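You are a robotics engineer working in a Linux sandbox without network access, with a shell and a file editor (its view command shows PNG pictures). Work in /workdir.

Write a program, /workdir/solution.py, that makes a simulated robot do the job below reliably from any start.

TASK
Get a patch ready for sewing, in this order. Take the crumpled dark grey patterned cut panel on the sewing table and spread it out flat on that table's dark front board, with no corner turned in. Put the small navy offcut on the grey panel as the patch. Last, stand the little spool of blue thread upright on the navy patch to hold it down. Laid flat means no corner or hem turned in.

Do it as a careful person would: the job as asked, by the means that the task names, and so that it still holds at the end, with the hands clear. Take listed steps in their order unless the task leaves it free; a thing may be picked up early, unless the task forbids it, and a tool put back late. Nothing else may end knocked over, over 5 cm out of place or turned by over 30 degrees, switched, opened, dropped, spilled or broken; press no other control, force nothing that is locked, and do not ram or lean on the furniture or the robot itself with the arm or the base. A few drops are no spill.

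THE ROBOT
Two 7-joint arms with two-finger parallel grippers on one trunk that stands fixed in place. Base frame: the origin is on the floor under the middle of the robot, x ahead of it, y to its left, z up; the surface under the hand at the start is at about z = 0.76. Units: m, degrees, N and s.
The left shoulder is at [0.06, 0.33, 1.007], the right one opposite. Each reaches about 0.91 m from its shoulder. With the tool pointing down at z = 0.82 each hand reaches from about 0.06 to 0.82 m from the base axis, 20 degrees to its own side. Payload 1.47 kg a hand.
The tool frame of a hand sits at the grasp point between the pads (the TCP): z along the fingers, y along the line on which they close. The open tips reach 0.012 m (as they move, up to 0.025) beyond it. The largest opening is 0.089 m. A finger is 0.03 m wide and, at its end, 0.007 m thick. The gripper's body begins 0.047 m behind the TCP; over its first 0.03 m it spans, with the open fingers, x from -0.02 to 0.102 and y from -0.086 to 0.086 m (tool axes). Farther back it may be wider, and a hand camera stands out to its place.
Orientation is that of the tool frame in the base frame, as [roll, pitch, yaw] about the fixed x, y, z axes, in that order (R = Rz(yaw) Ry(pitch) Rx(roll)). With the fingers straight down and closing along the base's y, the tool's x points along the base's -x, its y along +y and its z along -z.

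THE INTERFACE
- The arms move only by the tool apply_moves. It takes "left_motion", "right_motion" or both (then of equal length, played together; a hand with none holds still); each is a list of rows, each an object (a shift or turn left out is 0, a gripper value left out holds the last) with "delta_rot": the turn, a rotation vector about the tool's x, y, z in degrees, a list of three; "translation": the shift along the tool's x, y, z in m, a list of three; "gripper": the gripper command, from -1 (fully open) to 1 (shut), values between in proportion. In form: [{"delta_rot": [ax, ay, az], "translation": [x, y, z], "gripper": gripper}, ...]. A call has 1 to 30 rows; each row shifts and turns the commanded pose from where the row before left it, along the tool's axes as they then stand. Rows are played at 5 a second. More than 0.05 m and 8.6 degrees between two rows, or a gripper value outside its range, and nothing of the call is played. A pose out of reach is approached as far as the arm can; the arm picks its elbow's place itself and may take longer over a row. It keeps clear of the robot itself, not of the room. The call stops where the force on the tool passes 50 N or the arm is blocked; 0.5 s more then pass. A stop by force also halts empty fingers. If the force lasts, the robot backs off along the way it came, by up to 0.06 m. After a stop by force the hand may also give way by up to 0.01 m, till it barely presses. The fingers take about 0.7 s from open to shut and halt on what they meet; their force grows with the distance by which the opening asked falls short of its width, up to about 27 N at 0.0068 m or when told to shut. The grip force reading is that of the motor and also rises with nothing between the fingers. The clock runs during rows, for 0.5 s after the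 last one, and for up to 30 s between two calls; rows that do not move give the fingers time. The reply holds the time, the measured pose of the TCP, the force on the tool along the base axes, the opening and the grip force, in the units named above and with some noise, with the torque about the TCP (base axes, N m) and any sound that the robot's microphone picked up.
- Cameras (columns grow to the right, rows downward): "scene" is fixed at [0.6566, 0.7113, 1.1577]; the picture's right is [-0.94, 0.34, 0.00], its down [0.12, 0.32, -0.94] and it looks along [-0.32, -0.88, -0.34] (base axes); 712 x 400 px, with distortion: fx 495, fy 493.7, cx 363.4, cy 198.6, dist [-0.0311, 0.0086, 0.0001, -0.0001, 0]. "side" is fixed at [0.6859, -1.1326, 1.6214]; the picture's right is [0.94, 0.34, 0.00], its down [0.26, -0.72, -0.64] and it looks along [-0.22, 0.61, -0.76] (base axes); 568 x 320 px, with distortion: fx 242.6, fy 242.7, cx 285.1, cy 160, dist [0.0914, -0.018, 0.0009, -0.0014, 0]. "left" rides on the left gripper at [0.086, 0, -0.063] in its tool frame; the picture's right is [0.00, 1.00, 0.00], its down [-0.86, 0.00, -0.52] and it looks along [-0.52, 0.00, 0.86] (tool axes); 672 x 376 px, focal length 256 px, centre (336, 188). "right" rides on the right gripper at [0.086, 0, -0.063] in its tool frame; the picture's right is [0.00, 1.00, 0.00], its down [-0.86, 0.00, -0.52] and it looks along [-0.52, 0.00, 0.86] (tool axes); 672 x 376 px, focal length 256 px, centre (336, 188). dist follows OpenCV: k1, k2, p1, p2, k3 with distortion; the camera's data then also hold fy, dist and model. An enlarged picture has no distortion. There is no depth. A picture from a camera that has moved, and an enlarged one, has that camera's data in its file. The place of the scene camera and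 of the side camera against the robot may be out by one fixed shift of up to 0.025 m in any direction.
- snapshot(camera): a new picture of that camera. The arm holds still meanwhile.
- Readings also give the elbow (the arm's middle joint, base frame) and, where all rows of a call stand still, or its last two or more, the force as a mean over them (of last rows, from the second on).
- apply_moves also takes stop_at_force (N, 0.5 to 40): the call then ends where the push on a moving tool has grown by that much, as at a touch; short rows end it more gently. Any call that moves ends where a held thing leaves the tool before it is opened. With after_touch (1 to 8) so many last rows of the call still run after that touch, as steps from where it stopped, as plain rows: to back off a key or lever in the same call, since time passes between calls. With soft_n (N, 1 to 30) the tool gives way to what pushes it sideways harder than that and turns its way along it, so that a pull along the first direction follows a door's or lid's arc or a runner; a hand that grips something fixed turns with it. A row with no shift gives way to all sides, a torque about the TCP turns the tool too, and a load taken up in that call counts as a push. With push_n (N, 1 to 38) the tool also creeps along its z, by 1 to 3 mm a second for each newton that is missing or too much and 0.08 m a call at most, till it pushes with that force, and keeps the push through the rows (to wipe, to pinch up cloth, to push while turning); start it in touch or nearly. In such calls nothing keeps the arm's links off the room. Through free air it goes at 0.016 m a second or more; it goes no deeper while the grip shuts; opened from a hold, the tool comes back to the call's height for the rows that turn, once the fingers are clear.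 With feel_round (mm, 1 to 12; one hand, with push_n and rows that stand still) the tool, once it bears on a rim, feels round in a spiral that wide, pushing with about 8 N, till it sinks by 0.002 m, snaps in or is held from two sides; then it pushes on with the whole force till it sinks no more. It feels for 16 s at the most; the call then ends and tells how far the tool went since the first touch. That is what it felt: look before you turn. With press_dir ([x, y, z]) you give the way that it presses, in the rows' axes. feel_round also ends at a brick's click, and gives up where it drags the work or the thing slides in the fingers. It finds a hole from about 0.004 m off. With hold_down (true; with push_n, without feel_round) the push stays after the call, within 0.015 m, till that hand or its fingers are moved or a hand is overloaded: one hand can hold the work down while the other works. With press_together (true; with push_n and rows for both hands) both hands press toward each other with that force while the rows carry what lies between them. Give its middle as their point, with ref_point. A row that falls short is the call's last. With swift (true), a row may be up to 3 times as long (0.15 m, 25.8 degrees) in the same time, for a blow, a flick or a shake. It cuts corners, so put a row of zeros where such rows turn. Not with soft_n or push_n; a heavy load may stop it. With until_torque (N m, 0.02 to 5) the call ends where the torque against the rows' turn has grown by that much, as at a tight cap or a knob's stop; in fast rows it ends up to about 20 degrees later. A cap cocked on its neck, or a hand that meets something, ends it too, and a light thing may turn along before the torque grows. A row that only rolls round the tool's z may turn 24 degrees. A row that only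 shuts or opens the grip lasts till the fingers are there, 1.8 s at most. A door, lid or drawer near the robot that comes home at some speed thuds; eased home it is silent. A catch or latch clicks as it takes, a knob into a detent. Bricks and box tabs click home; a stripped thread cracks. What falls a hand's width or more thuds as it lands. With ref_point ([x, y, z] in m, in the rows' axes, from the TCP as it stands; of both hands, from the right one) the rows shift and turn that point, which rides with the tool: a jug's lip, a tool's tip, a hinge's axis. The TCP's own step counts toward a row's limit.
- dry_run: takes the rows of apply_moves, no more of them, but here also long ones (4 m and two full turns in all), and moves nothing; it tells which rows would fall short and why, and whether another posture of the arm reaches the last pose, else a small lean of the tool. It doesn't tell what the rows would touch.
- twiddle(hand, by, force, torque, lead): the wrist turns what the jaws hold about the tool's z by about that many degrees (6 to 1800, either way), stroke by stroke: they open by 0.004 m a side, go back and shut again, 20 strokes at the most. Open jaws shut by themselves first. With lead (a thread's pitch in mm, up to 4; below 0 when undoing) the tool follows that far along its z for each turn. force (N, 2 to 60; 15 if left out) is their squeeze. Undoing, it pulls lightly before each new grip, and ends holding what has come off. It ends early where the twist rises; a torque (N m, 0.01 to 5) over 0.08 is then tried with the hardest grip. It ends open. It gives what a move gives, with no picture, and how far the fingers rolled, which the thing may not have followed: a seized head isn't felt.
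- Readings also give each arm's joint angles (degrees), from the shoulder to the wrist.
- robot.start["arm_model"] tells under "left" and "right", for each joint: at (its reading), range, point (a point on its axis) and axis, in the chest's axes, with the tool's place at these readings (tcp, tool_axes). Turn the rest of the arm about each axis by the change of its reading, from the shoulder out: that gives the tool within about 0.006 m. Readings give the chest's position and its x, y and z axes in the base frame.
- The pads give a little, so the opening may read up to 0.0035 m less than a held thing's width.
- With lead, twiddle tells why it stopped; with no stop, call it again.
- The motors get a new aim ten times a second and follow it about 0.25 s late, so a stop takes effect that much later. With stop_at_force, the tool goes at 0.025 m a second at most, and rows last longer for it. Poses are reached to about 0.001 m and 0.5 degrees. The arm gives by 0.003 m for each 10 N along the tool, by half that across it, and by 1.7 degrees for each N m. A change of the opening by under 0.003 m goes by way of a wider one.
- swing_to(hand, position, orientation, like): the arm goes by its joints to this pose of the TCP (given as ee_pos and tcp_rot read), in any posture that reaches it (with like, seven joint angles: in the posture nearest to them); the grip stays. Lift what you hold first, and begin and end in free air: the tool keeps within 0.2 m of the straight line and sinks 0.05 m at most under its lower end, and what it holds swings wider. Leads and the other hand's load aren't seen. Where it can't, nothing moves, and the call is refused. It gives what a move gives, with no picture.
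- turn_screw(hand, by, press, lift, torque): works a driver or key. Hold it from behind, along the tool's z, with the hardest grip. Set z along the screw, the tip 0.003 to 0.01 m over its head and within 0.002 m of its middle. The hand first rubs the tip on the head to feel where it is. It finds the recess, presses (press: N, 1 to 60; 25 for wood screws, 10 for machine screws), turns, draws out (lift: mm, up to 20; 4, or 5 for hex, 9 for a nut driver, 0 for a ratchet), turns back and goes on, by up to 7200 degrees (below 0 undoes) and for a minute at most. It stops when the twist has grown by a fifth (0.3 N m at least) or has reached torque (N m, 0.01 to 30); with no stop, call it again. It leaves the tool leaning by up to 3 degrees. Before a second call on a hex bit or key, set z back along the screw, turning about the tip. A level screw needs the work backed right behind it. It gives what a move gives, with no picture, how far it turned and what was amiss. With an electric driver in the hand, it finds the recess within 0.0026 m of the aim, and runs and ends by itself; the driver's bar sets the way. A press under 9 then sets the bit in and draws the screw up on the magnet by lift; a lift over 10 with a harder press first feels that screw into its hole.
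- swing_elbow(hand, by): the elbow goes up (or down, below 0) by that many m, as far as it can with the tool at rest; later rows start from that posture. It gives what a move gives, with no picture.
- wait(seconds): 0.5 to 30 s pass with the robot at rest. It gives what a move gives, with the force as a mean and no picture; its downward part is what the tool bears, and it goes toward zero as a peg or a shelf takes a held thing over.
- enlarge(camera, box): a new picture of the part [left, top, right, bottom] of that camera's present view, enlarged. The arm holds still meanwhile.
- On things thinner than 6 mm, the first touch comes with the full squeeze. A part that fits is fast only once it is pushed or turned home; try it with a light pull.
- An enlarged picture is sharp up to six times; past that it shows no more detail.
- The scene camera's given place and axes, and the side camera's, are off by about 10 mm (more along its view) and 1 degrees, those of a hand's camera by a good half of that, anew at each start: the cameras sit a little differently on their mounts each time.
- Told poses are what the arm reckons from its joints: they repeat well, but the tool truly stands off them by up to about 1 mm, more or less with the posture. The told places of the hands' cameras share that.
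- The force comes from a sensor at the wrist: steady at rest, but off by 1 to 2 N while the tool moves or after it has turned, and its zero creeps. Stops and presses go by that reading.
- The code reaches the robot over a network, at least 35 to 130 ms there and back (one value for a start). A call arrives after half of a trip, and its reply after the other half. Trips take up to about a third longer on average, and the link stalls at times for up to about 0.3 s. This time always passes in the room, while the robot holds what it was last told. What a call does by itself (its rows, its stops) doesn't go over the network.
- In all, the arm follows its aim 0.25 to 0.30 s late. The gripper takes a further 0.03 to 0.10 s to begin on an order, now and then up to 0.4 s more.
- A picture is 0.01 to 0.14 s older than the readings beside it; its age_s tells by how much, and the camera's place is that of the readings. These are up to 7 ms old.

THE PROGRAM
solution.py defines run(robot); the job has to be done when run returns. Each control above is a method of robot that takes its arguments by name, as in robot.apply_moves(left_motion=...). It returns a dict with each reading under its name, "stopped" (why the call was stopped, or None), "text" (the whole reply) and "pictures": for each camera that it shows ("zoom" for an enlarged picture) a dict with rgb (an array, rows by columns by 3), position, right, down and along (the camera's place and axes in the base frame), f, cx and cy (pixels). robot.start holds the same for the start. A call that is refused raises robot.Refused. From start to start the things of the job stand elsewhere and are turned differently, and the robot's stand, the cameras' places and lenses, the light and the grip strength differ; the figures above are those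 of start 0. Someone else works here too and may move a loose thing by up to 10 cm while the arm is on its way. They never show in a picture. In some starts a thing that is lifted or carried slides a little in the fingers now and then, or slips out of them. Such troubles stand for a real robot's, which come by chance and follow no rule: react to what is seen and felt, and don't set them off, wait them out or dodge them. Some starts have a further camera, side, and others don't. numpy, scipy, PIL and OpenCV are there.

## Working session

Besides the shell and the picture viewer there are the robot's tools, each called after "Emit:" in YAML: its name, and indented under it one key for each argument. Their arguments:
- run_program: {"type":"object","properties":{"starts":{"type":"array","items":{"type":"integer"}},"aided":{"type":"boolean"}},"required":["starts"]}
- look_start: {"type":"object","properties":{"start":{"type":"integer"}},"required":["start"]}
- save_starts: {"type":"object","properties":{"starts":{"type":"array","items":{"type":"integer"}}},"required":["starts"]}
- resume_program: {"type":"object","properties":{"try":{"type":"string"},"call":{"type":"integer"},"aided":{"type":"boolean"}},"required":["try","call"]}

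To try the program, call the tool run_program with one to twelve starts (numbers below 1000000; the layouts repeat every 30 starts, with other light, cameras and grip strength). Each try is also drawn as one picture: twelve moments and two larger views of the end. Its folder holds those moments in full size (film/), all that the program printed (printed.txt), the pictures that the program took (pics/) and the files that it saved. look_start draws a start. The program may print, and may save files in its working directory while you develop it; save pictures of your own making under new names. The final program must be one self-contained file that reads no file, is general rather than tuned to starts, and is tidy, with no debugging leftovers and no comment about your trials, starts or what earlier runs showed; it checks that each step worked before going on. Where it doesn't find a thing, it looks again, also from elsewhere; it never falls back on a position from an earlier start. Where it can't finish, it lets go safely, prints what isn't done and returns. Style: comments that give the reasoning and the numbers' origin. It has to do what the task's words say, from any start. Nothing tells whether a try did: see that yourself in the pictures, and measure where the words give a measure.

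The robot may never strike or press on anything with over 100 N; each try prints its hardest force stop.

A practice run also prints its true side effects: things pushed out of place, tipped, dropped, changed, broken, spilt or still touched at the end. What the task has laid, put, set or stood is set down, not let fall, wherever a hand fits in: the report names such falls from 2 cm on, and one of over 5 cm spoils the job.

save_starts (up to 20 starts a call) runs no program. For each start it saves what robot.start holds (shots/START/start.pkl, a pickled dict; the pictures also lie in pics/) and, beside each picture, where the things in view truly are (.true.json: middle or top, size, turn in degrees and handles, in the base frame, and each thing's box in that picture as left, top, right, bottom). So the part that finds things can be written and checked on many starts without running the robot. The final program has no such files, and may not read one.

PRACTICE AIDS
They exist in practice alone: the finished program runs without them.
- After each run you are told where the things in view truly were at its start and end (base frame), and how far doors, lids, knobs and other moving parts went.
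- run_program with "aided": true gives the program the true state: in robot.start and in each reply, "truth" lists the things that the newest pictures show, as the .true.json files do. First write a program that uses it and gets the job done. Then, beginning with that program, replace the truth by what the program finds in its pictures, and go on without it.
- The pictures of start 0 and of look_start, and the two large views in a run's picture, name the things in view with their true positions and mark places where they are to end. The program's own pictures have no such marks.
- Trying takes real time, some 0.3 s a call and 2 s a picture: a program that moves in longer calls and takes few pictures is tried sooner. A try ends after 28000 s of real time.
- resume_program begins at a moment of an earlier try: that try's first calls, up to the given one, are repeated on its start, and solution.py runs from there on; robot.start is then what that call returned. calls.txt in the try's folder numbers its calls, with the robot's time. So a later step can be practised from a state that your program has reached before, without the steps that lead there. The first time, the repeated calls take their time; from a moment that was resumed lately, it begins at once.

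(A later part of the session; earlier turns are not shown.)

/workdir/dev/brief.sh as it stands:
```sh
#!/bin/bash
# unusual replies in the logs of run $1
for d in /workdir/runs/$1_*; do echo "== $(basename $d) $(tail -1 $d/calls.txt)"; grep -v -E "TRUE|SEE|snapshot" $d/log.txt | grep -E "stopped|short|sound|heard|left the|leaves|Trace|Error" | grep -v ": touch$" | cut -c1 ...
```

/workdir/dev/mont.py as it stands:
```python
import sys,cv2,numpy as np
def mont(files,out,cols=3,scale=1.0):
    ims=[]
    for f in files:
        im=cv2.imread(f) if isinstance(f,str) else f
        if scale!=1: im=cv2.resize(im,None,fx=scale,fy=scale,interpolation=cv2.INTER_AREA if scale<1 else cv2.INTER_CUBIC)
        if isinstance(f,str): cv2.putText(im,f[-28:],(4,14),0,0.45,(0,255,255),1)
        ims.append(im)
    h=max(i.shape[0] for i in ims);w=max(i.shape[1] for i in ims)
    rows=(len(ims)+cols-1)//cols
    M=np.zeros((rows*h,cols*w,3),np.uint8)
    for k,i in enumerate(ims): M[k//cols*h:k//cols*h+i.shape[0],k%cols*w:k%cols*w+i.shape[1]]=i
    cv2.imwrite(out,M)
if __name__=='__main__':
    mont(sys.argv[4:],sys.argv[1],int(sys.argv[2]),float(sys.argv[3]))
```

Emit:
run_program:
  starts: [1,2,5,6,7,8,14,16,19,29]
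  aided: true

```text
start 1: the program ran to its end; ended at 41 s after 29 calls; force stops 0; side effects: none; picture: runs/012_start1/film.png
truly, at the start (base frame, m): grey cut panel middle [0.632, 0.131, 0.769], its own corners [[0.555, 0.182, 0.76], [0.55, 0.08, 0.76], [0.703, 0.084, 0.76], [0.715, 0.165, 0.761]], 59% lying open; dark front board top [0.405, -0.41, 0.76], turned -90.0 degrees; navy offcut middle [0.43, -0.292, 0.761], its own corners [[0.391, -0.264, 0.76], [0.399, -0.323, 0.761], [0.468, -0.321, 0.76], [0.46, -0.263, 0.767]], 100% lying open; thread spool middle [0.284, -0.229, 0.781], turned 150.0 degrees; thread spool middle [0.324, -0.36, 0.781], turned -90.0 degrees; left needle tension knob middle [0.658, -0.453, 1.031], turned to 90.0 degrees (shut 0.0, open 180.0); middle needle tension knob middle [0.658, -0.475, 0.979], turned to 90.0 degrees (shut 0.0, open 180.0); phone middle [0.655, -0.274, 0.818], turned 90.0 degrees; right needle tension knob middle [0.664, -0.495, 0.936], turned to 90.0 degrees (shut 0.0, open 180.0); oil filler lid middle [0.736, -0.335, 1.058], turned to -0.0 degrees (shut 0.0, open 110.0); looper cover door middle [0.676, -0.396, 0.812], turned to -0.0 degrees (shut 0.0, open 80.0); spreader tension knob middle [0.663, -0.508, 0.889], turned to 90.0 degrees (shut 0.0, open 180.0); folded steel cover middle [0.643, -0.378, 0.764], turned -90.0 degrees; looper tension knob middle [0.654, -0.516, 0.851], turned to 90.0 degrees (shut 0.0, open 180.0); needle bar middle [0.738, -0.202, 0.883], slid to 0.0 (shut 0.0, open 0.018); foot pressure knob middle [0.752, -0.199, 1.074], turned to 90.0 degrees (shut 0.0, open 180.0)
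truly, at the end (base frame, m): grey cut panel middle [0.632, 0.131, 0.769], its own corners [[0.555, 0.182, 0.76], [0.55, 0.08, 0.76], [0.703, 0.084, 0.76], [0.715, 0.165, 0.761]], 59% lying open; dark front board top [0.405, -0.41, 0.76], turned -90.0 degrees; navy offcut middle [0.43, -0.292, 0.761], its own corners [[0.391, -0.264, 0.76], [0.399, -0.323, 0.761], [0.468, -0.321, 0.76], [0.46, -0.263, 0.767]], 100% lying open; thread spool middle [0.284, -0.229, 0.781], turned 150.0 degrees; middle needle tension knob middle [0.658, -0.475, 0.979], turned to 90.0 degrees (shut 0.0, open 180.0); left needle tension knob middle [0.658, -0.453, 1.031], turned to 90.0 degrees (shut 0.0, open 180.0); right needle tension knob middle [0.664, -0.495, 0.936], turned to 90.0 degrees (shut 0.0, open 180.0); spreader tension knob middle [0.663, -0.508, 0.889], turned to 90.0 degrees (shut 0.0, open 180.0); looper tension knob middle [0.654, -0.516, 0.851], turned to 90.0 degrees (shut 0.0, open 180.0); handwheel middle [0.756, -0.593, 0.975], turned to 0.0 degrees (shut 0.0, open 360.0); thread spool middle [0.324, -0.36, 0.781], turned -90.0 degrees; looper cover door middle [0.676, -0.396, 0.812], turned to -0.0 degrees (shut 0.0, open 80.0); oil filler lid middle [0.736, -0.335, 1.058], turned to -0.0 degrees (shut 0.0, open 110.0); folded steel cover middle [0.643, -0.378, 0.764], turned -90.0 degrees; phone middle [0.655, -0.274, 0.818], turned 90.0 degrees; stitch length dial middle [0.819, -0.549, 0.82], turned to 60.0 degrees (shut 0.0, open 120.0)
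truly, parts that move: left needle tension knob turns from 0 (shut) to 180 (open) degrees: 90 at the start, 90 to 90 on the way, 90 at the end; middle needle tension knob turns from 0 (shut) to 180 (open) degrees: 90 at the start, 90 to 90 on the way, 90 at the end; right needle tension knob turns from 0 (shut) to 180 (open) degrees: 90 at the start, 90 to 90 on the way, 90 at the end; oil filler lid turns from 0 (shut) to 110 (open) degrees: -0 at the start, -0 to -0 on the way, -0 at the end; looper cover door turns from 0 (shut) to 80 (open) degrees: -0 at the start, -0 to -0 on the way, -0 at the end; spreader tension knob turns from 0 (shut) to 180 (open) degrees: 90 at the start, 90 to 90 on the way, 90 at the end; looper tension knob turns from 0 (shut) to 180 (open) degrees: 90 at the start, 90 to 90 on the way, 90 at the end; needle bar slides from 0 (shut) to 18 (open) mm: 0 at the start, 0 to 0 on the way, 0 at the end
Not done: spreading the grey panel, laying the navy patch, standing the blue spool (the spool was not found).

start 2: the program ran to its end; ended at 123 s after 72 calls; force stops 0; side effects: none; picture: runs/012_start2/film.png
truly, at the start (base frame, m): grey cut panel middle [0.632, 0.081, 0.769], its own corners [[0.555, 0.132, 0.76], [0.55, 0.03, 0.76], [0.703, 0.034, 0.76], [0.715, 0.115, 0.761]], 59% lying open; dark front board top [0.405, -0.46, 0.76], turned -90.0 degrees; navy offcut middle [0.43, -0.342, 0.761], its own corners [[0.391, -0.314, 0.76], [0.399, -0.373, 0.761], [0.468, -0.371, 0.76], [0.46, -0.313, 0.767]], 100% lying open; thread spool middle [0.518, -0.39, 0.781], turned -134.0 degrees; left needle tension knob middle [0.658, -0.503, 1.031], turned to 90.0 degrees (shut 0.0, open 180.0); thread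 spool middle [0.355, -0.353, 0.781], turned -90.0 degrees; pair of shorts middle [0.69, -0.064, 0.773], its own corners (two of the hem, then the upper outer ends) [[0.513, 0.05, 0.762], [0.526, -0.205, 0.763], [0.86, -0.128, 0.792], [0.862, 0.024, 0.778]], the middle of its top edge [0.857, -0.054, 0.768], 67% lying open; middle needle tension knob middle [0.658, -0.525, 0.979], turned to 90.0 degrees (shut 0.0, open 180.0); phone connector middle [0.603, 0.151, 0.763], turned -90.0 degrees; oil filler lid middle [0.736, -0.385, 1.058], turned to -0.0 degrees (shut 0.0, open 110.0); small printed cut panel middle [0.735, 0.008, 0.768], its own corners [[0.666, 0.062, 0.791], [0.652, -0.044, 0.76], [0.805, -0.036, 0.761], [0.806, 0.087, 0.773]], 60% lying open; right needle tension knob middle [0.664, -0.545, 0.936], turned to 90.0 degrees (shut 0.0, open 180.0); phone middle [0.655, -0.324, 0.818], turned 90.0 degrees; needle bar middle [0.738, -0.252, 0.883], slid to 0.0 (shut 0.0, open 0.018); spreader tension knob middle [0.663, -0.558, 0.889], turned to 90.0 degrees (shut 0.0, open 180.0); large thread cone middle [0.737, 0.252, 1.004], turned -90.0 degrees
truly, at the end (base frame, m): grey cut panel middle [0.387, 0.022, 0.761], its own corners [[0.292, 0.081, 0.76], [0.317, -0.062, 0.762], [0.481, -0.036, 0.763], [0.455, 0.105, 0.76]], 100% lying open; dark front board top [0.405, -0.46, 0.76], turned -90.0 degrees; navy offcut middle [0.387, 0.021, 0.762], its own corners [[0.348, 0.047, 0.762], [0.357, -0.011, 0.767], [0.426, -0.006, 0.762], [0.417, 0.052, 0.765]], 100% lying open; thread spool middle [0.39, 0.025, 0.783], turned -135.0 degrees; phone connector middle [0.603, 0.151, 0.763], turned -89.0 degrees; pair of shorts middle [0.69, -0.064, 0.773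], its own corners (two of the hem, then the upper outer ends) [[0.512, 0.05, 0.762], [0.526, -0.205, 0.763], [0.86, -0.128, 0.792], [0.862, 0.024, 0.778]], the middle of its top edge [0.857, -0.054, 0.768], 68% lying open; large thread cone middle [0.737, 0.252, 1.004], turned -90.0 degrees; red cut panel middle [0.671, 0.346, 0.77], its own corners [[0.587, 0.39, 0.76], [0.602, 0.222, 0.76], [0.739, 0.312, 0.796], [0.751, 0.445, 0.76]], 54% lying open; thread spool middle [0.355, -0.353, 0.781], turned -90.0 degrees; small printed cut panel middle [0.735, 0.009, 0.767], its own corners [[0.655, 0.079, 0.763], [0.652, -0.044, 0.76], [0.805, -0.036, 0.761], [0.808, 0.086, 0.774]], 64% lying open
truly, parts that move: left needle tension knob turns from 0 (shut) to 180 (open) degrees: 90 at the start, 90 to 90 on the way, 90 at the end; middle needle tension knob turns from 0 (shut) to 180 (open) degrees: 90 at the start, 90 to 90 on the way, 90 at the end; oil filler lid turns from 0 (shut) to 110 (open) degrees: -0 at the start, -0 to -0 on the way, -0 at the end; right needle tension knob turns from 0 (shut) to 180 (open) degrees: 90 at the start, 90 to 90 on the way, 90 at the end; needle bar slides from 0 (shut) to 18 (open) mm: 0 at the start, 0 to 0 on the way, 0 at the end; spreader tension knob turns from 0 (shut) to 180 (open) degrees: 90 at the start, 90 to 90 on the way, 90 at the end; presser foot slides from 0 (shut) to 8 (open) mm: -0 at the start, -0 to -0 on the way, -0 at the end; looper cover door turns from 0 (shut) to 80 (open) degrees: -0 at the start, -0 to -0 on the way, -0 at the end
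Done: the panel lies flat on the board, the patch on it, and the spool stands on the patch.

start 5: the program ran to its end; ended at 115 s after 72 calls; force stops 0; side effects: none; picture: runs/012_start5/film.png
truly, at the start (base frame, m): grey cut panel middle [0.632, 0.131, 0.769], its own corners [[0.555, 0.182, 0.76], [0.55, 0.08, 0.76], [0.703, 0.084, 0.76], [0.715, 0.165, 0.761]], 59% lying open; dark front board top [0.405, -0.41, 0.76], turned -90.0 degrees; navy offcut middle [0.43, -0.292, 0.761], its own corners [[0.391, -0.264, 0.76], [0.399, -0.323, 0.761], [0.468, -0.321, 0.76], [0.46, -0.263, 0.767]], 100% lying open; thread spool middle [0.35, -0.331, 0.781], turned 94.0 degrees; thread spool middle [0.516, -0.36, 0.781], turned -90.0 degrees; left needle tension knob middle [0.658, -0.453, 1.031], turned to 90.0 degrees (shut 0.0, open 180.0); middle needle tension knob middle [0.658, -0.475, 0.979], turned to 90.0 degrees (shut 0.0, open 180.0); right needle tension knob middle [0.664, -0.495, 0.936], turned to 90.0 degrees (shut 0.0, open 180.0); phone middle [0.655, -0.274, 0.818], turned 90.0 degrees; oil filler lid middle [0.736, -0.335, 1.058], turned to -0.0 degrees (shut 0.0, open 110.0); spreader tension knob middle [0.663, -0.508, 0.889], turned to 90.0 degrees (shut 0.0, open 180.0); looper cover door middle [0.676, -0.396, 0.812], turned to -0.0 degrees (shut 0.0, open 80.0); looper tension knob middle [0.654, -0.516, 0.851], turned to 90.0 degrees (shut 0.0, open 180.0); folded steel cover middle [0.643, -0.378, 0.764], turned -90.0 degrees; foot pressure knob middle [0.752, -0.199, 1.074], turned to 90.0 degrees (shut 0.0, open 180.0); needle bar middle [0.738, -0.202, 0.883], slid to 0.0 (shut 0.0, open 0.018)
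truly, at the end (base frame, m): grey cut panel middle [0.386, 0.074, 0.761], its own corners [[0.293, 0.137, 0.764], [0.312, -0.006, 0.762], [0.477, 0.01, 0.763], [0.457, 0.153, 0.76]], 100% lying open; dark front board top [0.405, -0.41, 0.76], turned -90.0 degrees; navy offcut middle [0.382, 0.074, 0.762], its own corners [[0.343, 0.102, 0.763], [0.35, 0.044, 0.766], [0.42, 0.045, 0.762], [0.413, 0.103, 0.767]], 100% lying open; thread spool middle [0.382, 0.078, 0.783], turned 94.0 degrees; phone connector middle [0.603, 0.201, 0.763], turned -89.0 degrees; pair of shorts middle [0.69, -0.014, 0.773], its own corners (two of the hem, then the upper outer ends) [[0.512, 0.099, 0.762], [0.525, -0.155, 0.763], [0.86, -0.078, 0.792], [0.862, 0.074, 0.778]], the middle of its top edge [0.857, -0.004, 0.768], 68% lying open; large thread cone middle [0.737, 0.302, 1.004], turned -90.0 degrees; red cut panel middle [0.671, 0.396, 0.77], its own corners [[0.588, 0.44, 0.76], [0.602, 0.272, 0.76], [0.739, 0.361, 0.796], [0.751, 0.495, 0.76]], 54% lying open; small printed cut panel middle [0.735, 0.059, 0.767], its own corners [[0.655, 0.129, 0.763], [0.652, 0.006, 0.76], [0.805, 0.014, 0.761], [0.808, 0.136, 0.774]], 64% lying open
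truly, parts that move: left needle tension knob turns from 0 (shut) to 180 (open) degrees: 90 at the start, 90 to 90 on the way, 90 at the end; middle needle tension knob turns from 0 (shut) to 180 (open) degrees: 90 at the start, 90 to 90 on the way, 90 at the end; right needle tension knob turns from 0 (shut) to 180 (open) degrees: 90 at the start, 90 to 90 on the way, 90 at the end; oil filler lid turns from 0 (shut) to 110 (open) degrees: -0 at the start, -0 to -0 on the way, -0 at the end; spreader tension knob turns from 0 (shut) to 180 (open) degrees: 90 at the start, 90 to 90 on the way, 90 at the end; looper cover door turns from 0 (shut) to 80 (open) degrees: -0 at the start, -0 to -0 on the way, -0 at the end; looper tension knob turns from 0 (shut) to 180 (open) degrees: 90 at the start, 90 to 90 on the way, 90 at the end; foot pressure knob turns from 0 (shut) to 180 (open) degrees: 90 at the start, 90 to 90 on the way, 90 at the end
Done: the panel lies flat on the board, the patch on it, and the spool stands on the patch.

start 6: the program ran to its end; ended at 117 s after 73 calls; force stops 0; side effects: none; picture: runs/012_start6/film.png
truly, at the start (base frame, m): grey cut panel middle [0.682, 0.081, 0.769], its own corners [[0.605, 0.132, 0.76], [0.6, 0.03, 0.76], [0.753, 0.034, 0.76], [0.765, 0.115, 0.761]], 59% lying open; dark front board top [0.455, -0.46, 0.76], turned -90.0 degrees; navy offcut middle [0.48, -0.342, 0.761], its own corners [[0.441, -0.314, 0.76], [0.449, -0.373, 0.761], [0.518, -0.371, 0.76], [0.51, -0.313, 0.767]], 100% lying open; thread spool middle [0.405, -0.112, 0.781], turned -24.0 degrees; thread spool middle [0.405, -0.446, 0.781], turned -90.0 degrees; left needle tension knob middle [0.708,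 -0.503, 1.031], turned to 90.0 degrees (shut 0.0, open 180.0); phone connector middle [0.653, 0.151, 0.763], turned -90.0 degrees; middle needle tension knob middle [0.708, -0.525, 0.979], turned to 90.0 degrees (shut 0.0, open 180.0); phone middle [0.705, -0.324, 0.818], turned 90.0 degrees; right needle tension knob middle [0.714, -0.545, 0.936], turned to 90.0 degrees (shut 0.0, open 180.0); oil filler lid middle [0.786, -0.385, 1.058], turned to -0.0 degrees (shut 0.0, open 110.0); looper cover door middle [0.726, -0.446, 0.812], turned to -0.0 degrees (shut 0.0, open 80.0); spreader tension knob middle [0.713, -0.558, 0.889], turned to 90.0 degrees (shut 0.0, open 180.0); folded steel cover middle [0.693, -0.428, 0.764], turned -90.0 degrees; pair of shorts middle [0.74, -0.064, 0.773], its own corners (two of the hem, then the upper outer ends) [[0.563, 0.05, 0.762], [0.575, -0.205, 0.763], [0.91, -0.128, 0.792], [0.912, 0.024, 0.778]], the middle of its top edge [0.907, -0.054, 0.768], 67% lying open; looper tension knob middle [0.704, -0.566, 0.851], turned to 90.0 degrees (shut 0.0, open 180.0)
truly, at the end (base frame, m): grey cut panel middle [0.441, 0.023, 0.761], its own corners [[0.355, 0.096, 0.76], [0.359, -0.049, 0.762], [0.525, -0.049, 0.763], [0.521, 0.094, 0.763]], 100% lying open; dark front board top [0.455, -0.46, 0.76], turned -90.0 degrees; navy offcut middle [0.44, 0.02, 0.762], its own corners [[0.402, 0.049, 0.763], [0.408, -0.01, 0.763], [0.478, -0.008, 0.762], [0.471, 0.051, 0.763]], 100% lying open; thread spool middle [0.44, 0.021, 0.783], turned -25.0 degrees; phone connector middle [0.653, 0.151, 0.763], turned -90.0 degrees; pair of shorts middle [0.74, -0.064, 0.773], its own corners (two of the hem, then the upper outer ends) [[0.56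, 0.048, 0.762], [0.575, -0.205, 0.763], [0.91, -0.128, 0.792], [0.912, 0.024, 0.778]], the middle of its top edge [0.907, -0.054, 0.768], 68% lying open; small printed cut panel middle [0.785, 0.009, 0.767], its own corners [[0.705, 0.079, 0.763], [0.702, -0.044, 0.76], [0.855, -0.036, 0.761], [0.858, 0.086, 0.773]], 64% lying open; large thread cone middle [0.787, 0.252, 1.004], turned -90.0 degrees
truly, parts that move: left needle tension knob turns from 0 (shut) to 180 (open) degrees: 90 at the start, 90 to 90 on the way, 90 at the end; middle needle tension knob turns from 0 (shut) to 180 (open) degrees: 90 at the start, 90 to 90 on the way, 90 at the end; right needle tension knob turns from 0 (shut) to 180 (open) degrees: 90 at the start, 90 to 90 on the way, 90 at the end; oil filler lid turns from 0 (shut) to 110 (open) degrees: -0 at the start, -0 to -0 on the way, -0 at the end; looper cover door turns from 0 (shut) to 80 (open) degrees: -0 at the start, -0 to -0 on the way, -0 at the end; spreader tension knob turns from 0 (shut) to 180 (open) degrees: 90 at the start, 90 to 90 on the way, 90 at the end; looper tension knob turns from 0 (shut) to 180 (open) degrees: 90 at the start, 90 to 90 on the way, 90 at the end; needle bar slides from 0 (shut) to 18 (open) mm: 0 at the start, 0 to 0 on the way, 0 at the end
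Done: the panel lies flat on the board, the patch on it, and the spool stands on the patch.

start 7: the program ran to its end; ended at 131 s after 80 calls; force stops 0; side effects: none; picture: runs/012_start7/film.png
truly, at the start (base frame, m): grey cut panel middle [0.632, 0.131, 0.769], its own corners [[0.555, 0.182, 0.76], [0.55, 0.08, 0.76], [0.703, 0.084, 0.76], [0.715, 0.165, 0.761]], 59% lying open; dark front board top [0.405, -0.41, 0.76], turned -90.0 degrees; navy offcut middle [0.43, -0.292, 0.761], its own corners [[0.391, -0.264, 0.76], [0.399, -0.323, 0.761], [0.468, -0.321, 0.76], [0.46, -0.263, 0.767]], 100% lying open; thread spool middle [0.279, -0.098, 0.781], turned 59.0 degrees; left needle tension knob middle [0.658, -0.453, 1.031], turned to 90.0 degrees (shut 0.0, open 180.0); middle needle tension knob middle [0.658, -0.475, 0.979], turned to 90.0 degrees (shut 0.0, open 180.0); right needle tension knob middle [0.664, -0.495, 0.936], turned to 90.0 degrees (shut 0.0, open 180.0); spreader tension knob middle [0.663, -0.508, 0.889], turned to 90.0 degrees (shut 0.0, open 180.0); looper tension knob middle [0.654, -0.515, 0.851], turned to 90.0 degrees (shut 0.0, open 180.0); oil filler lid middle [0.736, -0.335, 1.058], turned to -0.0 degrees (shut 0.0, open 110.0); looper cover door middle [0.676, -0.396, 0.812], turned to -0.0 degrees (shut 0.0, open 80.0); phone middle [0.655, -0.274, 0.818], turned 90.0 degrees; folded steel cover middle [0.643, -0.378, 0.764], turned -90.0 degrees; phone connector middle [0.603, 0.201, 0.763], turned -90.0 degrees; thread spool middle [0.355, -0.202, 0.781], turned -90.0 degrees; handwheel middle [0.756, -0.593, 0.975], turned to 0.0 degrees (shut 0.0, open 360.0)
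truly, at the end (base frame, m): grey cut panel middle [0.632, 0.131, 0.769], its own corners [[0.555, 0.182, 0.76], [0.55, 0.08, 0.76], [0.703, 0.084, 0.76], [0.715, 0.165, 0.761]], 59% lying open; dark front board top [0.405, -0.41, 0.76], turned -90.0 degrees; navy offcut middle [0.43, -0.292, 0.761], its own corners [[0.391, -0.264, 0.76], [0.399, -0.323, 0.761], [0.468, -0.321, 0.76], [0.46, -0.263, 0.767]], 100% lying open; thread spool middle [0.279, -0.098, 0.781], turned 59.0 degrees; thread spool middle [0.355, -0.202, 0.781], turned -90.0 degrees; left needle tension knob middle [0.658, -0.453, 1.031], turned to 90.0 degrees (shut 0.0, open 180.0); middle needle tension knob middle [0.658, -0.475, 0.979], turned to 90.0 degrees (shut 0.0, open 180.0); right needle tension knob middle [0.664, -0.495, 0.936], turned to 90.0 degrees (shut 0.0, open 180.0); spreader tension knob middle [0.663, -0.508, 0.889], turned to 90.0 degrees (shut 0.0, open 180.0); phone middle [0.655, -0.274, 0.818], turned 90.0 degrees; oil filler lid middle [0.736, -0.335, 1.058], turned to -0.0 degrees (shut 0.0, open 110.0); looper tension knob middle [0.654, -0.515, 0.851], turned to 90.0 degrees (shut 0.0, open 180.0); looper cover door middle [0.676, -0.396, 0.812], turned to -0.0 degrees (shut 0.0, open 80.0); folded steel cover middle [0.643, -0.378, 0.764], turned -90.0 degrees; foot pressure knob middle [0.752, -0.199, 1.074], turned to 90.0 degrees (shut 0.0, open 180.0); needle bar middle [0.738, -0.202, 0.883], slid to 0.0 (shut 0.0, open 0.018)
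truly, parts that move: left needle tension knob turns from 0 (shut) to 180 (open) degrees: 90 at the start, 90 to 90 on the way, 90 at the end; middle needle tension knob turns from 0 (shut) to 180 (open) degrees: 90 at the start, 90 to 90 on the way, 90 at the end; right needle tension knob turns from 0 (shut) to 180 (open) degrees: 90 at the start, 90 to 90 on the way, 90 at the end; spreader tension knob turns from 0 (shut) to 180 (open) degrees: 90 at the start, 90 to 90 on the way, 90 at the end; looper tension knob turns from 0 (shut) to 180 (open) degrees: 90 at the start, 90 to 90 on the way, 90 at the end; oil filler lid turns from 0 (shut) to 110 (open) degrees: -0 at the start, -0 to -0 on the way, -0 at the end; looper cover door turns from 0 (shut) to 80 (open) degrees: -0 at the start, -0 to -0 on the way, -0 at the end; handwheel turns from 0 (shut) to 360 (open) degrees: 0 at the start, 0 to 0 on the way, 0 at the end
Not done: spreading the grey panel, laying the navy patch, standing the blue spool (the panel could not be pinned down).

start 8: the program ran to its end; ended at 116 s after 72 calls; force stops 0; side effects: none; picture: runs/012_start8/film.png
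truly, at the start (base frame, m): grey cut panel middle [0.632, 0.131, 0.769], its own corners [[0.555, 0.182, 0.76], [0.55, 0.08, 0.76], [0.703, 0.084, 0.76], [0.715, 0.165, 0.761]], 59% lying open; dark front board top [0.405, -0.41, 0.76], turned -90.0 degrees; navy offcut middle [0.43, -0.292, 0.761], its own corners [[0.391, -0.264, 0.76], [0.399, -0.323, 0.761], [0.468, -0.321, 0.76], [0.46, -0.263, 0.767]], 100% lying open; thread spool middle [0.34, -0.117, 0.781], turned -11.0 degrees; phone connector middle [0.603, 0.201, 0.763], turned -90.0 degrees; thread spool middle [0.355, -0.174, 0.781], turned -90.0 degrees; large thread cone middle [0.737, 0.302, 1.004], turned -90.0 degrees; left needle tension knob middle [0.658, -0.453, 1.031], turned to 90.0 degrees (shut 0.0, open 180.0); oil filler lid middle [0.736, -0.335, 1.058], turned to -0.0 degrees (shut 0.0, open 110.0); middle needle tension knob middle [0.658, -0.475, 0.979], turned to 90.0 degrees (shut 0.0, open 180.0); pair of shorts middle [0.69, -0.014, 0.773], its own corners (two of the hem, then the upper outer ends) [[0.513, 0.1, 0.762], [0.525, -0.155, 0.763], [0.86, -0.078, 0.792], [0.862, 0.074, 0.778]], the middle of its top edge [0.857, -0.004, 0.768], 67% lying open; small printed cut panel middle [0.735, 0.057, 0.768], its own corners [[0.666, 0.111, 0.791], [0.652, 0.006, 0.76], [0.805, 0.014, 0.761], [0.806, 0.137, 0.773]], 60% lying open; charging cable middle [0.758, 0.2, 0.799]; phone middle [0.655, -0.274, 0.818], turned 90.0 degrees; right needle tension knob middle [0.664, -0.495, 0.936], turned to 90.0 degrees (shut 0.0, open 180.0); large thread cone middle [0.85, 0.271, 1.012], turned -90.0 degrees
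truly, at the end (base frame, m): grey cut panel middle [0.391, 0.078, 0.761], its own corners [[0.295, 0.138, 0.76], [0.32, -0.006, 0.763], [0.484, 0.018, 0.763], [0.459, 0.16, 0.76]], 100% lying open; dark front board top [0.405, -0.41, 0.76], turned -90.0 degrees; navy offcut middle [0.391, 0.076, 0.762], its own corners [[0.352, 0.105, 0.763], [0.359, 0.046, 0.764], [0.429, 0.048, 0.762], [0.422, 0.106, 0.766]], 100% lying open; thread spool middle [0.39, 0.077, 0.783], turned -11.0 degrees; thread spool middle [0.355, -0.174, 0.781], turned -90.0 degrees; phone connector middle [0.603, 0.201, 0.763], turned -89.0 degrees; pair of shorts middle [0.69, -0.014, 0.773], its own corners (two of the hem, then the upper outer ends) [[0.512, 0.1, 0.762], [0.525, -0.155, 0.763], [0.86, -0.078, 0.792], [0.862, 0.074, 0.778]], the middle of its top edge [0.857, -0.004, 0.768], 68% lying open; large thread cone middle [0.737, 0.302, 1.004], turned -90.0 degrees; red cut panel middle [0.671, 0.396, 0.77], its own corners [[0.588, 0.44, 0.76], [0.602, 0.272, 0.76], [0.739, 0.361, 0.796], [0.751, 0.495, 0.76]], 54% lying open; small printed cut panel middle [0.735, 0.059, 0.767], its own corners [[0.655, 0.129, 0.762], [0.652, 0.006, 0.76], [0.805, 0.014, 0.761], [0.808, 0.136, 0.774]], 64% lying open
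truly, parts that move: left needle tension knob turns from 0 (shut) to 180 (open) degrees: 90 at the start, 90 to 90 on the way, 90 at the end; oil filler lid turns from 0 (shut) to 110 (open) degrees: -0 at the start, -0 to -0 on the way, -0 at the end; middle needle tension knob turns from 0 (shut) to 180 (open) degrees: 90 at the start, 90 to 90 on the way, 90 at the end; right needle tension knob turns from 0 (shut) to 180 (open) degrees: 90 at the start, 90 to 90 on the way, 90 at the end; spreader tension knob turns from 0 (shut) to 180 (open) degrees: 90 at the start, 90 to 90 on the way, 90 at the end; looper cover door turns from 0 (shut) to 80 (open) degrees: -0 at the start, -0 to -0 on the way, -0 at the end; looper tension knob turns from 0 (shut) to 180 (open) degrees: 90 at the start, 90 to 90 on the way, 90 at the end; needle bar slides from 0 (shut) to 18 (open) mm: 0 at the start, 0 to 0 on the way, 0 at the end
Done: the panel lies flat on the board, the patch on it, and the spool stands on the patch.

start 14: the program ran to its end; ended at 140 s after 88 calls; force stops 0; side effects: none; picture: runs/012_start14/film.png
truly, at the start (base frame, m): grey cut panel middle [0.582, 0.181, 0.769], its own corners [[0.505, 0.232, 0.76], [0.5, 0.13, 0.76], [0.653, 0.134, 0.76], [0.665, 0.215, 0.761]], 59% lying open; dark front board top [0.355, -0.36, 0.76], turned -90.0 degrees; navy offcut middle [0.38, -0.242, 0.761], its own corners [[0.341, -0.214, 0.76], [0.349, -0.273, 0.761], [0.418, -0.271, 0.76], [0.41, -0.213, 0.767]], 100% lying open; thread spool middle [0.268, 0.167, 0.781], turned -129.0 degrees; thread spool middle [0.305, -0.17, 0.781], turned -90.0 degrees; phone middle [0.605, -0.224, 0.818], turned 90.0 degrees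; oil filler lid middle [0.686, -0.285, 1.058], turned to -0.0 degrees (shut 0.0, open 110.0); needle bar middle [0.688, -0.152, 0.883], slid to 0.0 (shut 0.0, open 0.018); left needle tension knob middle [0.608, -0.403, 1.031], turned to 90.0 degrees (shut 0.0, open 180.0); phone connector middle [0.553, 0.251, 0.763], turned -90.0 degrees; presser foot middle [0.697, -0.152, 0.853], slid to -0.0 (shut 0.0, open 0.008); middle needle tension knob middle [0.608, -0.425, 0.979], turned to 90.0 degrees (shut 0.0, open 180.0); pair of shorts middle [0.64, 0.036, 0.773], its own corners (two of the hem, then the upper outer ends) [[0.463, 0.15, 0.762], [0.476, -0.105, 0.763], [0.81, -0.028, 0.792], [0.812, 0.124, 0.778]], the middle of its top edge [0.807, 0.046, 0.768], 67% lying open; looper cover door middle [0.626, -0.346, 0.812], turned to -0.0 degrees (shut 0.0, open 80.0); large thread cone middle [0.687, 0.352, 1.004], turned -90.0 degrees; right needle tension knob middle [0.614, -0.445, 0.936], turned to 90.0 degrees (shut 0.0, open 180.0)
truly, at the end (base frame, m): grey cut panel middle [0.341, 0.129, 0.761], its own corners [[0.244, 0.187, 0.76], [0.272, 0.043, 0.762], [0.435, 0.071, 0.763], [0.408, 0.213, 0.76]], 100% lying open; dark front board top [0.355, -0.36, 0.76], turned -90.0 degrees; navy offcut middle [0.341, 0.128, 0.762], its own corners [[0.302, 0.156, 0.763], [0.31, 0.097, 0.763], [0.379, 0.101, 0.762], [0.371, 0.159, 0.765]], 100% lying open; thread spool middle [0.341, 0.127, 0.783], turned -136.0 degrees; phone connector middle [0.553, 0.251, 0.763], turned -89.0 degrees; thread spool middle [0.305, -0.17, 0.781], turned -90.0 degrees; large thread cone middle [0.687, 0.352, 1.004], turned -90.0 degrees; red cut panel middle [0.621, 0.446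, 0.77], its own corners [[0.538, 0.49, 0.76], [0.552, 0.322, 0.76], [0.689, 0.412, 0.796], [0.701, 0.545, 0.76]], 54% lying open; pair of shorts middle [0.64, 0.036, 0.773], its own corners (two of the hem, then the upper outer ends) [[0.462, 0.149, 0.762], [0.476, -0.105, 0.763], [0.81, -0.028, 0.792], [0.812, 0.124, 0.778]], the middle of its top edge [0.807, 0.046, 0.768], 68% lying open; small printed cut panel middle [0.685, 0.109, 0.767], its own corners [[0.605, 0.179, 0.763], [0.602, 0.056, 0.76], [0.755, 0.064, 0.761], [0.758, 0.186, 0.774]], 64% lying open; charging cable middle [0.709, 0.247, 0.796]
truly, parts that move: oil filler lid turns from 0 (shut) to 110 (open) degrees: -0 at the start, -0 to -0 on the way, -0 at the end; needle bar slides from 0 (shut) to 18 (open) mm: 0 at the start, 0 to 0 on the way, 0 at the end; left needle tension knob turns from 0 (shut) to 180 (open) degrees: 90 at the start, 90 to 90 on the way, 90 at the end; presser foot slides from 0 (shut) to 8 (open) mm: -0 at the start, -0 to -0 on the way, -0 at the end; middle needle tension knob turns from 0 (shut) to 180 (open) degrees: 90 at the start, 90 to 90 on the way, 90 at the end; looper cover door turns from 0 (shut) to 80 (open) degrees: -0 at the start, -0 to -0 on the way, -0 at the end; right needle tension knob turns from 0 (shut) to 180 (open) degrees: 90 at the start, 90 to 90 on the way, 90 at the end; spreader tension knob turns from 0 (shut) to 180 (open) degrees: 90 at the start, 90 to 90 on the way, 90 at the end
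Done: the panel lies flat on the board, the patch on it, and the spool stands on the patch.

start 16: the program ran to its end; ended at 153 s after 90 calls; force stops 0; side effects: none; picture: runs/012_start16/film.png
truly, at the start (base frame, m): grey cut panel middle [0.582, 0.131, 0.769], its own corners [[0.505, 0.182, 0.76], [0.5, 0.08, 0.76], [0.653, 0.084, 0.76], [0.665, 0.165, 0.761]], 59% lying open; dark front board top [0.355, -0.41, 0.76], turned -90.0 degrees; navy offcut middle [0.38, -0.292, 0.761], its own corners [[0.341, -0.264, 0.76], [0.349, -0.323, 0.761], [0.418, -0.321, 0.76], [0.41, -0.263, 0.767]], 100% lying open; thread spool middle [0.362, -0.595, 0.781], turned -123.0 degrees; left needle tension knob middle [0.608, -0.453, 1.031], turned to 90.0 degrees (shut 0.0, open 180.0); middle needle tension knob middle [0.608, -0.475, 0.979], turned to 90.0 degrees (shut 0.0, open 180.0); foot pressure knob middle [0.702, -0.199, 1.074], turned to 90.0 degrees (shut 0.0, open 180.0); right needle tension knob middle [0.614, -0.495, 0.936], turned to 90.0 degrees (shut 0.0, open 180.0); thread spool middle [0.305, -0.509, 0.781], turned -90.0 degrees; spreader tension knob middle [0.613, -0.508, 0.889], turned to 90.0 degrees (shut 0.0, open 180.0); oil filler lid middle [0.686, -0.335, 1.058], turned to -0.0 degrees (shut 0.0, open 110.0); needle bar middle [0.688, -0.202, 0.883], slid to 0.0 (shut 0.0, open 0.018); pair of shorts middle [0.64, -0.014, 0.773], its own corners (two of the hem, then the upper outer ends) [[0.463, 0.1, 0.762], [0.475, -0.155, 0.763], [0.81, -0.078, 0.792], [0.812, 0.074, 0.778]], the middle of its top edge [0.807, -0.004, 0.768], 67% lying open; looper tension knob middle [0.604, -0.515, 0.851], turned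 to 90.0 degrees (shut 0.0, open 180.0); presser foot middle [0.697, -0.202, 0.853], slid to -0.0 (shut 0.0, open 0.008); presser foot lever middle [0.762, -0.18, 0.904], turned to -0.0 degrees (shut 0.0, open 70.0)
truly, at the end (base frame, m): grey cut panel middle [0.339, 0.07, 0.761], its own corners [[0.248, 0.136, 0.76], [0.263, -0.008, 0.762], [0.429, 0.005, 0.763], [0.413, 0.148, 0.76]], 100% lying open; dark front board top [0.355, -0.41, 0.76], turned -90.0 degrees; navy offcut middle [0.338, 0.071, 0.762], its own corners [[0.299, 0.099, 0.765], [0.307, 0.041, 0.765], [0.377, 0.042, 0.762], [0.369, 0.101, 0.765]], 100% lying open; thread spool middle [0.341, 0.076, 0.783], turned -123.0 degrees; phone connector middle [0.553, 0.201, 0.763], turned -89.0 degrees; large thread cone middle [0.687, 0.302, 1.004], turned -90.0 degrees; red cut panel middle [0.621, 0.396, 0.77], its own corners [[0.538, 0.44, 0.76], [0.552, 0.272, 0.76], [0.689, 0.362, 0.796], [0.701, 0.495, 0.76]], 54% lying open; pair of shorts middle [0.64, -0.014, 0.773], its own corners (two of the hem, then the upper outer ends) [[0.46, 0.098, 0.762], [0.475, -0.155, 0.763], [0.81, -0.078, 0.792], [0.812, 0.074, 0.778]], the middle of its top edge [0.807, -0.004, 0.768], 68% lying open; small printed cut panel middle [0.685, 0.059, 0.767], its own corners [[0.605, 0.129, 0.762], [0.602, 0.006, 0.76], [0.755, 0.014, 0.761], [0.758, 0.136, 0.774]], 64% lying open; charging cable middle [0.709, 0.197, 0.796]
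truly, parts that move: left needle tension knob turns from 0 (shut) to 180 (open) degrees: 90 at the start, 90 to 90 on the way, 90 at the end; middle needle tension knob turns from 0 (shut) to 180 (open) degrees: 90 at the start, 90 to 90 on the way, 90 at the end; foot pressure knob turns from 0 (shut) to 180 (open) degrees: 90 at the start, 90 to 90 on the way, 90 at the end; right needle tension knob turns from 0 (shut) to 180 (open) degrees: 90 at the start, 90 to 90 on the way, 90 at the end; spreader tension knob turns from 0 (shut) to 180 (open) degrees: 90 at the start, 90 to 90 on the way, 90 at the end; oil filler lid turns from 0 (shut) to 110 (open) degrees: -0 at the start, -0 to -0 on the way, -0 at the end; needle bar slides from 0 (shut) to 18 (open) mm: 0 at the start, 0 to 0 on the way, 0 at the end; looper tension knob turns from 0 (shut) to 180 (open) degrees: 90 at the start, 90 to 90 on the way, 90 at the end
Done: the panel lies flat on the board, the patch on it, and the spool stands on the patch.

start 19: the program ran to its end; ended at 131 s after 85 calls; force stops 0; side effects: none; picture: runs/012_start19/film.png
truly, at the start (base frame, m): grey cut panel middle [0.632, 0.131, 0.769], its own corners [[0.555, 0.182, 0.76], [0.55, 0.08, 0.76], [0.703, 0.084, 0.76], [0.715, 0.165, 0.761]], 59% lying open; dark front board top [0.405, -0.41, 0.76], turned -90.0 degrees; navy offcut middle [0.43, -0.292, 0.761], its own corners [[0.391, -0.264, 0.76], [0.399, -0.323, 0.761], [0.468, -0.321, 0.76], [0.46, -0.263, 0.767]], 100% lying open; thread spool middle [0.49, 0.177, 0.781], turned -88.0 degrees; thread spool middle [0.355, -0.168, 0.781], turned -90.0 degrees; left needle tension knob middle [0.658, -0.453, 1.031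], turned to 90.0 degrees (shut 0.0, open 180.0); middle needle tension knob middle [0.658, -0.475, 0.979], turned to 90.0 degrees (shut 0.0, open 180.0); oil filler lid middle [0.736, -0.335, 1.058], turned to -0.0 degrees (shut 0.0, open 110.0); phone middle [0.655, -0.274, 0.818], turned 90.0 degrees; foot pressure knob middle [0.752, -0.199, 1.074], turned to 90.0 degrees (shut 0.0, open 180.0); right needle tension knob middle [0.664, -0.495, 0.936], turned to 90.0 degrees (shut 0.0, open 180.0); needle bar middle [0.738, -0.202, 0.883], slid to 0.0 (shut 0.0, open 0.018); looper cover door middle [0.676, -0.396, 0.812], turned to -0.0 degrees (shut 0.0, open 80.0); phone connector middle [0.603, 0.201, 0.763], turned -90.0 degrees; spreader tension knob middle [0.663, -0.508, 0.889], turned to 90.0 degrees (shut 0.0, open 180.0); folded steel cover middle [0.643, -0.378, 0.764], turned -90.0 degrees
truly, at the end (base frame, m): grey cut panel middle [0.383, 0.072, 0.761], its own corners [[0.3, 0.15, 0.76], [0.298, 0.004, 0.763], [0.463, -0.004, 0.763], [0.465, 0.14, 0.76]], 100% lying open; dark front board top [0.405, -0.41, 0.76], turned -90.0 degrees; navy offcut middle [0.383, 0.072, 0.762], its own corners [[0.345, 0.101, 0.763], [0.352, 0.042, 0.765], [0.422, 0.044, 0.762], [0.415, 0.103, 0.765]], 100% lying open; thread spool middle [0.383, 0.075, 0.783], turned -87.0 degrees; thread spool middle [0.355, -0.168, 0.781], turned -90.0 degrees; phone connector middle [0.603, 0.201, 0.763], turned -89.0 degrees; pair of shorts middle [0.69, -0.014, 0.773], its own corners (two of the hem, then the upper outer ends) [[0.512, 0.099, 0.762], [0.525, -0.155, 0.763], [0.86, -0.078, 0.792], [0.862, 0.074, 0.778]], the middle of its top edge [0.857, -0.004, 0.768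], 68% lying open; large thread cone middle [0.737, 0.302, 1.004], turned -90.0 degrees; red cut panel middle [0.671, 0.396, 0.77], its own corners [[0.588, 0.44, 0.76], [0.602, 0.272, 0.76], [0.739, 0.361, 0.796], [0.751, 0.495, 0.76]], 54% lying open; small printed cut panel middle [0.735, 0.059, 0.767], its own corners [[0.655, 0.128, 0.763], [0.652, 0.006, 0.76], [0.805, 0.014, 0.761], [0.808, 0.136, 0.774]], 64% lying open
truly, parts that move: left needle tension knob turns from 0 (shut) to 180 (open) degrees: 90 at the start, 90 to 90 on the way, 90 at the end; middle needle tension knob turns from 0 (shut) to 180 (open) degrees: 90 at the start, 90 to 90 on the way, 90 at the end; oil filler lid turns from 0 (shut) to 110 (open) degrees: -0 at the start, -0 to -0 on the way, -0 at the end; foot pressure knob turns from 0 (shut) to 180 (open) degrees: 90 at the start, 90 to 90 on the way, 90 at the end; right needle tension knob turns from 0 (shut) to 180 (open) degrees: 90 at the start, 90 to 90 on the way, 90 at the end; needle bar slides from 0 (shut) to 18 (open) mm: 0 at the start, 0 to 0 on the way, 0 at the end; looper cover door turns from 0 (shut) to 80 (open) degrees: -0 at the start, -0 to -0 on the way, -0 at the end; spreader tension knob turns from 0 (shut) to 180 (open) degrees: 90 at the start, 90 to 90 on the way, 90 at the end
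Done: the panel lies flat on the board, the patch on it, and the spool stands on the patch.

start 29: the program ran to its end; ended at 41 s after 29 calls; force stops 0; side effects: none; picture: runs/012_start29/film.png
truly, at the start (base frame, m): grey cut panel middle [0.632, 0.181, 0.769], its own corners [[0.555, 0.232, 0.76], [0.55, 0.13, 0.76], [0.703, 0.134, 0.76], [0.715, 0.215, 0.761]], 59% lying open; dark front board top [0.405, -0.36, 0.76], turned -90.0 degrees; navy offcut middle [0.43, -0.242, 0.761], its own corners [[0.391, -0.214, 0.76], [0.399, -0.273, 0.761], [0.468, -0.271, 0.76], [0.46, -0.213, 0.767]], 100% lying open; thread spool middle [0.275, -0.271, 0.781], turned -150.0 degrees; left needle tension knob middle [0.658, -0.403, 1.031], turned to 90.0 degrees (shut 0.0, open 180.0); phone connector middle [0.603, 0.251, 0.763], turned -90.0 degrees; middle needle tension knob middle [0.658, -0.425, 0.979], turned to 90.0 degrees (shut 0.0, open 180.0); oil filler lid middle [0.736, -0.285, 1.058], turned to -0.0 degrees (shut 0.0, open 110.0); pair of shorts middle [0.69, 0.036, 0.773], its own corners (two of the hem, then the upper outer ends) [[0.513, 0.15, 0.762], [0.526, -0.105, 0.763], [0.86, -0.028, 0.792], [0.862, 0.124, 0.778]], the middle of its top edge [0.857, 0.046, 0.768], 67% lying open; phone middle [0.655, -0.224, 0.818], turned 90.0 degrees; right needle tension knob middle [0.664, -0.445, 0.936], turned to 90.0 degrees (shut 0.0, open 180.0); small printed cut panel middle [0.735, 0.107, 0.768], its own corners [[0.666, 0.161, 0.791], [0.652, 0.056, 0.76], [0.805, 0.064, 0.761], [0.806, 0.187, 0.773]], 60% lying open; large thread cone middle [0.737, 0.352, 1.004], turned -90.0 degrees; thread spool middle [0.355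, -0.48, 0.781], turned -90.0 degrees; spreader tension knob middle [0.663, -0.458, 0.889], turned to 90.0 degrees (shut 0.0, open 180.0); needle bar middle [0.738, -0.152, 0.883], slid to 0.0 (shut 0.0, open 0.018)
truly, at the end (base frame, m): grey cut panel middle [0.632, 0.181, 0.769], its own corners [[0.555, 0.232, 0.76], [0.55, 0.13, 0.76], [0.703, 0.134, 0.76], [0.715, 0.215, 0.761]], 59% lying open; dark front board top [0.405, -0.36, 0.76], turned -90.0 degrees; navy offcut middle [0.43, -0.242, 0.761], its own corners [[0.391, -0.214, 0.76], [0.399, -0.273, 0.761], [0.468, -0.271, 0.76], [0.46, -0.213, 0.767]], 100% lying open; thread spool middle [0.275, -0.271, 0.781], turned -150.0 degrees; phone middle [0.655, -0.224, 0.818], turned 90.0 degrees; oil filler lid middle [0.736, -0.285, 1.058], turned to -0.0 degrees (shut 0.0, open 110.0); needle bar middle [0.738, -0.152, 0.883], slid to 0.0 (shut 0.0, open 0.018); left needle tension knob middle [0.658, -0.403, 1.031], turned to 90.0 degrees (shut 0.0, open 180.0); presser foot middle [0.747, -0.152, 0.853], slid to -0.0 (shut 0.0, open 0.008); middle needle tension knob middle [0.658, -0.425, 0.979], turned to 90.0 degrees (shut 0.0, open 180.0); looper cover door middle [0.676, -0.346, 0.812], turned to -0.0 degrees (shut 0.0, open 80.0); folded steel cover middle [0.643, -0.328, 0.764], turned -90.0 degrees; right needle tension knob middle [0.664, -0.445, 0.936], turned to 90.0 degrees (shut 0.0, open 180.0); pair of shorts middle [0.69, 0.036, 0.773], its own corners (two of the hem, then the upper outer ends) [[0.513, 0.15, 0.762], [0.526, -0.105, 0.763], [0.86, -0.028, 0.792], [0.862, 0.124, 0.778]], the middle of its top edge [0.857, 0.046, 0.768], 67% lying open; spreader tension knob middle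 [0.663, -0.458, 0.889], turned to 90.0 degrees (shut 0.0, open 180.0); looper tension knob middle [0.654, -0.466, 0.851], turned to 90.0 degrees (shut 0.0, open 180.0)
truly, parts that move: left needle tension knob turns from 0 (shut) to 180 (open) degrees: 90 at the start, 90 to 90 on the way, 90 at the end; middle needle tension knob turns from 0 (shut) to 180 (open) degrees: 90 at the start, 90 to 90 on the way, 90 at the end; oil filler lid turns from 0 (shut) to 110 (open) degrees: -0 at the start, -0 to -0 on the way, -0 at the end; right needle tension knob turns from 0 (shut) to 180 (open) degrees: 90 at the start, 90 to 90 on the way, 90 at the end; spreader tension knob turns from 0 (shut) to 180 (open) degrees: 90 at the start, 90 to 90 on the way, 90 at the end; needle bar slides from 0 (shut) to 18 (open) mm: 0 at the start, 0 to 0 on the way, 0 at the end; looper tension knob turns from 0 (shut) to 180 (open) degrees: 90 at the start, 90 to 90 on the way, 90 at the end; looper cover door turns from 0 (shut) to 80 (open) degrees: -0 at the start, -0 to -0 on the way, -0 at the end
Not done: spreading the grey panel, laying the navy patch, standing the blue spool (the spool was not found).
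```

```bash
cd /workdir; dev/brief.sh 012
```

```text
== 012_start1 29 40.9 s apply_moves
== 012_start14 88 139.8 s apply_moves
== 012_start16 90 153.2 s apply_moves
== 012_start19 85 131.3 s apply_moves
== 012_start2 72 122.9 s apply_moves
== 012_start29 29 41.3 s apply_moves
== 012_start5 72 115.4 s apply_moves
== 012_start6 73 117.0 s apply_moves
== 012_start7 80 131.5 s apply_moves
== 012_start8 72 116.1 s apply_moves
```

```bash
cd /workdir; grep SEE runs/012_start7/log.txt | sed -n 5,14p | cut -c1-150; grep SEE runs/012_start16/log.txt | sed -n 9,30p | cut -c1-190; python3 -c "
import pickle;print(pickle.load(open('runs/012_start7/cal.pkl','rb')))"; python3 dev/mont.py /tmp/m.png 3 0.7 $(ls runs/012_start7/pics/*left.png | sed -n 6,8p) $(ls runs/012_start29/pics/*right.png | tail -3)
```

```text
   SEE red_spool [ 0.3556 -0.2033] None fit 0.78
   SEE 
   SEE panel [0.635 0.142] share 0.506 gaps [ 1. 46. 12.  4.]
   SEE panel [0.632 0.137] share 0.516 gaps [ 2. 16. 13.  2.]; red_spool [ 0.3564 -0.2026] None fit 0.83; spool [ 0.2796 -0.0976] None fit 0.85
   SEE 
   SEE 
   SEE red_spool [0.6324 0.2422] 112.5 fit 0.63
   SEE 
   SEE panel [0.633 0.138] share 0.500 gaps [ 1. 16. 11.  3.]; red_spool [ 0.3562 -0.2031] None fit 0.87
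   SEE 
   SEE panel [0.578 0.135] share 0.519 gaps [ 6.  9. 29.  2.]
   SEE panel [0.337 0.132] share 0.818 gaps [24.  6.  7. 15.]
   SEE panel [0.339 0.073] share 1.038 gaps [3. 6. 5. 9.]
   SEE offcut [ 0.382 -0.292] share 1.007 gaps [2. 5. 2. 4.]
   SEE offcut [0.338 0.071] share 1.054 gaps [3. 5. 2. 5.]; panel [0.339 0.071] share 1.052 gaps [2. 6. 5. 9.]
   SEE spool [ 0.363  -0.5967] None fit 0.91
   SEE 
   SEE offcut [0.338 0.07 ] share 1.034 gaps [2. 6. 2. 5.]; panel [0.339 0.07 ] share 1.045 gaps [3. 6. 4. 8.]
   SEE offcut [0.338 0.073] share 1.024 gaps [7. 1. 6. 3.]; panel [0.338 0.071] share 1.052 gaps [ 4.  6.  5. 10.]
   SEE red_spool [ 0.3044 -0.5091] None fit 0.90
   SEE red_spool [ 0.3051 -0.509 ] None fit 0.95; spool [ 0.3776 -0.672 ] None fit 0.94
   SEE spool [ 0.3782 -0.6727] None fit 0.93
   SEE offcut [0.338 0.071] share 1.043 gaps [6. 2. 6. 2.]; panel [0.339 0.071] share 1.051 gaps [ 2.  6.  6. 10.]; spool [0.3426 0.0764] None fit 0.94
{'seam': np.float64(0.556), 'end': np.float64(0.57), 'left': (array([ 0.0044463 , -0.0045742 , -0.0042472 ,  0.0056653 ,  0.00019895,
        0.00737172]), array([-0.07234347, -0.00693753,  0.        ])), 'right': (array([-0.00350997, -0.00095532,  0.00461818,  0.00024931, -0.00277979,
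        0.01681696]), array([-0.0887981 ,  0.00525026,  0.        ]))}
```

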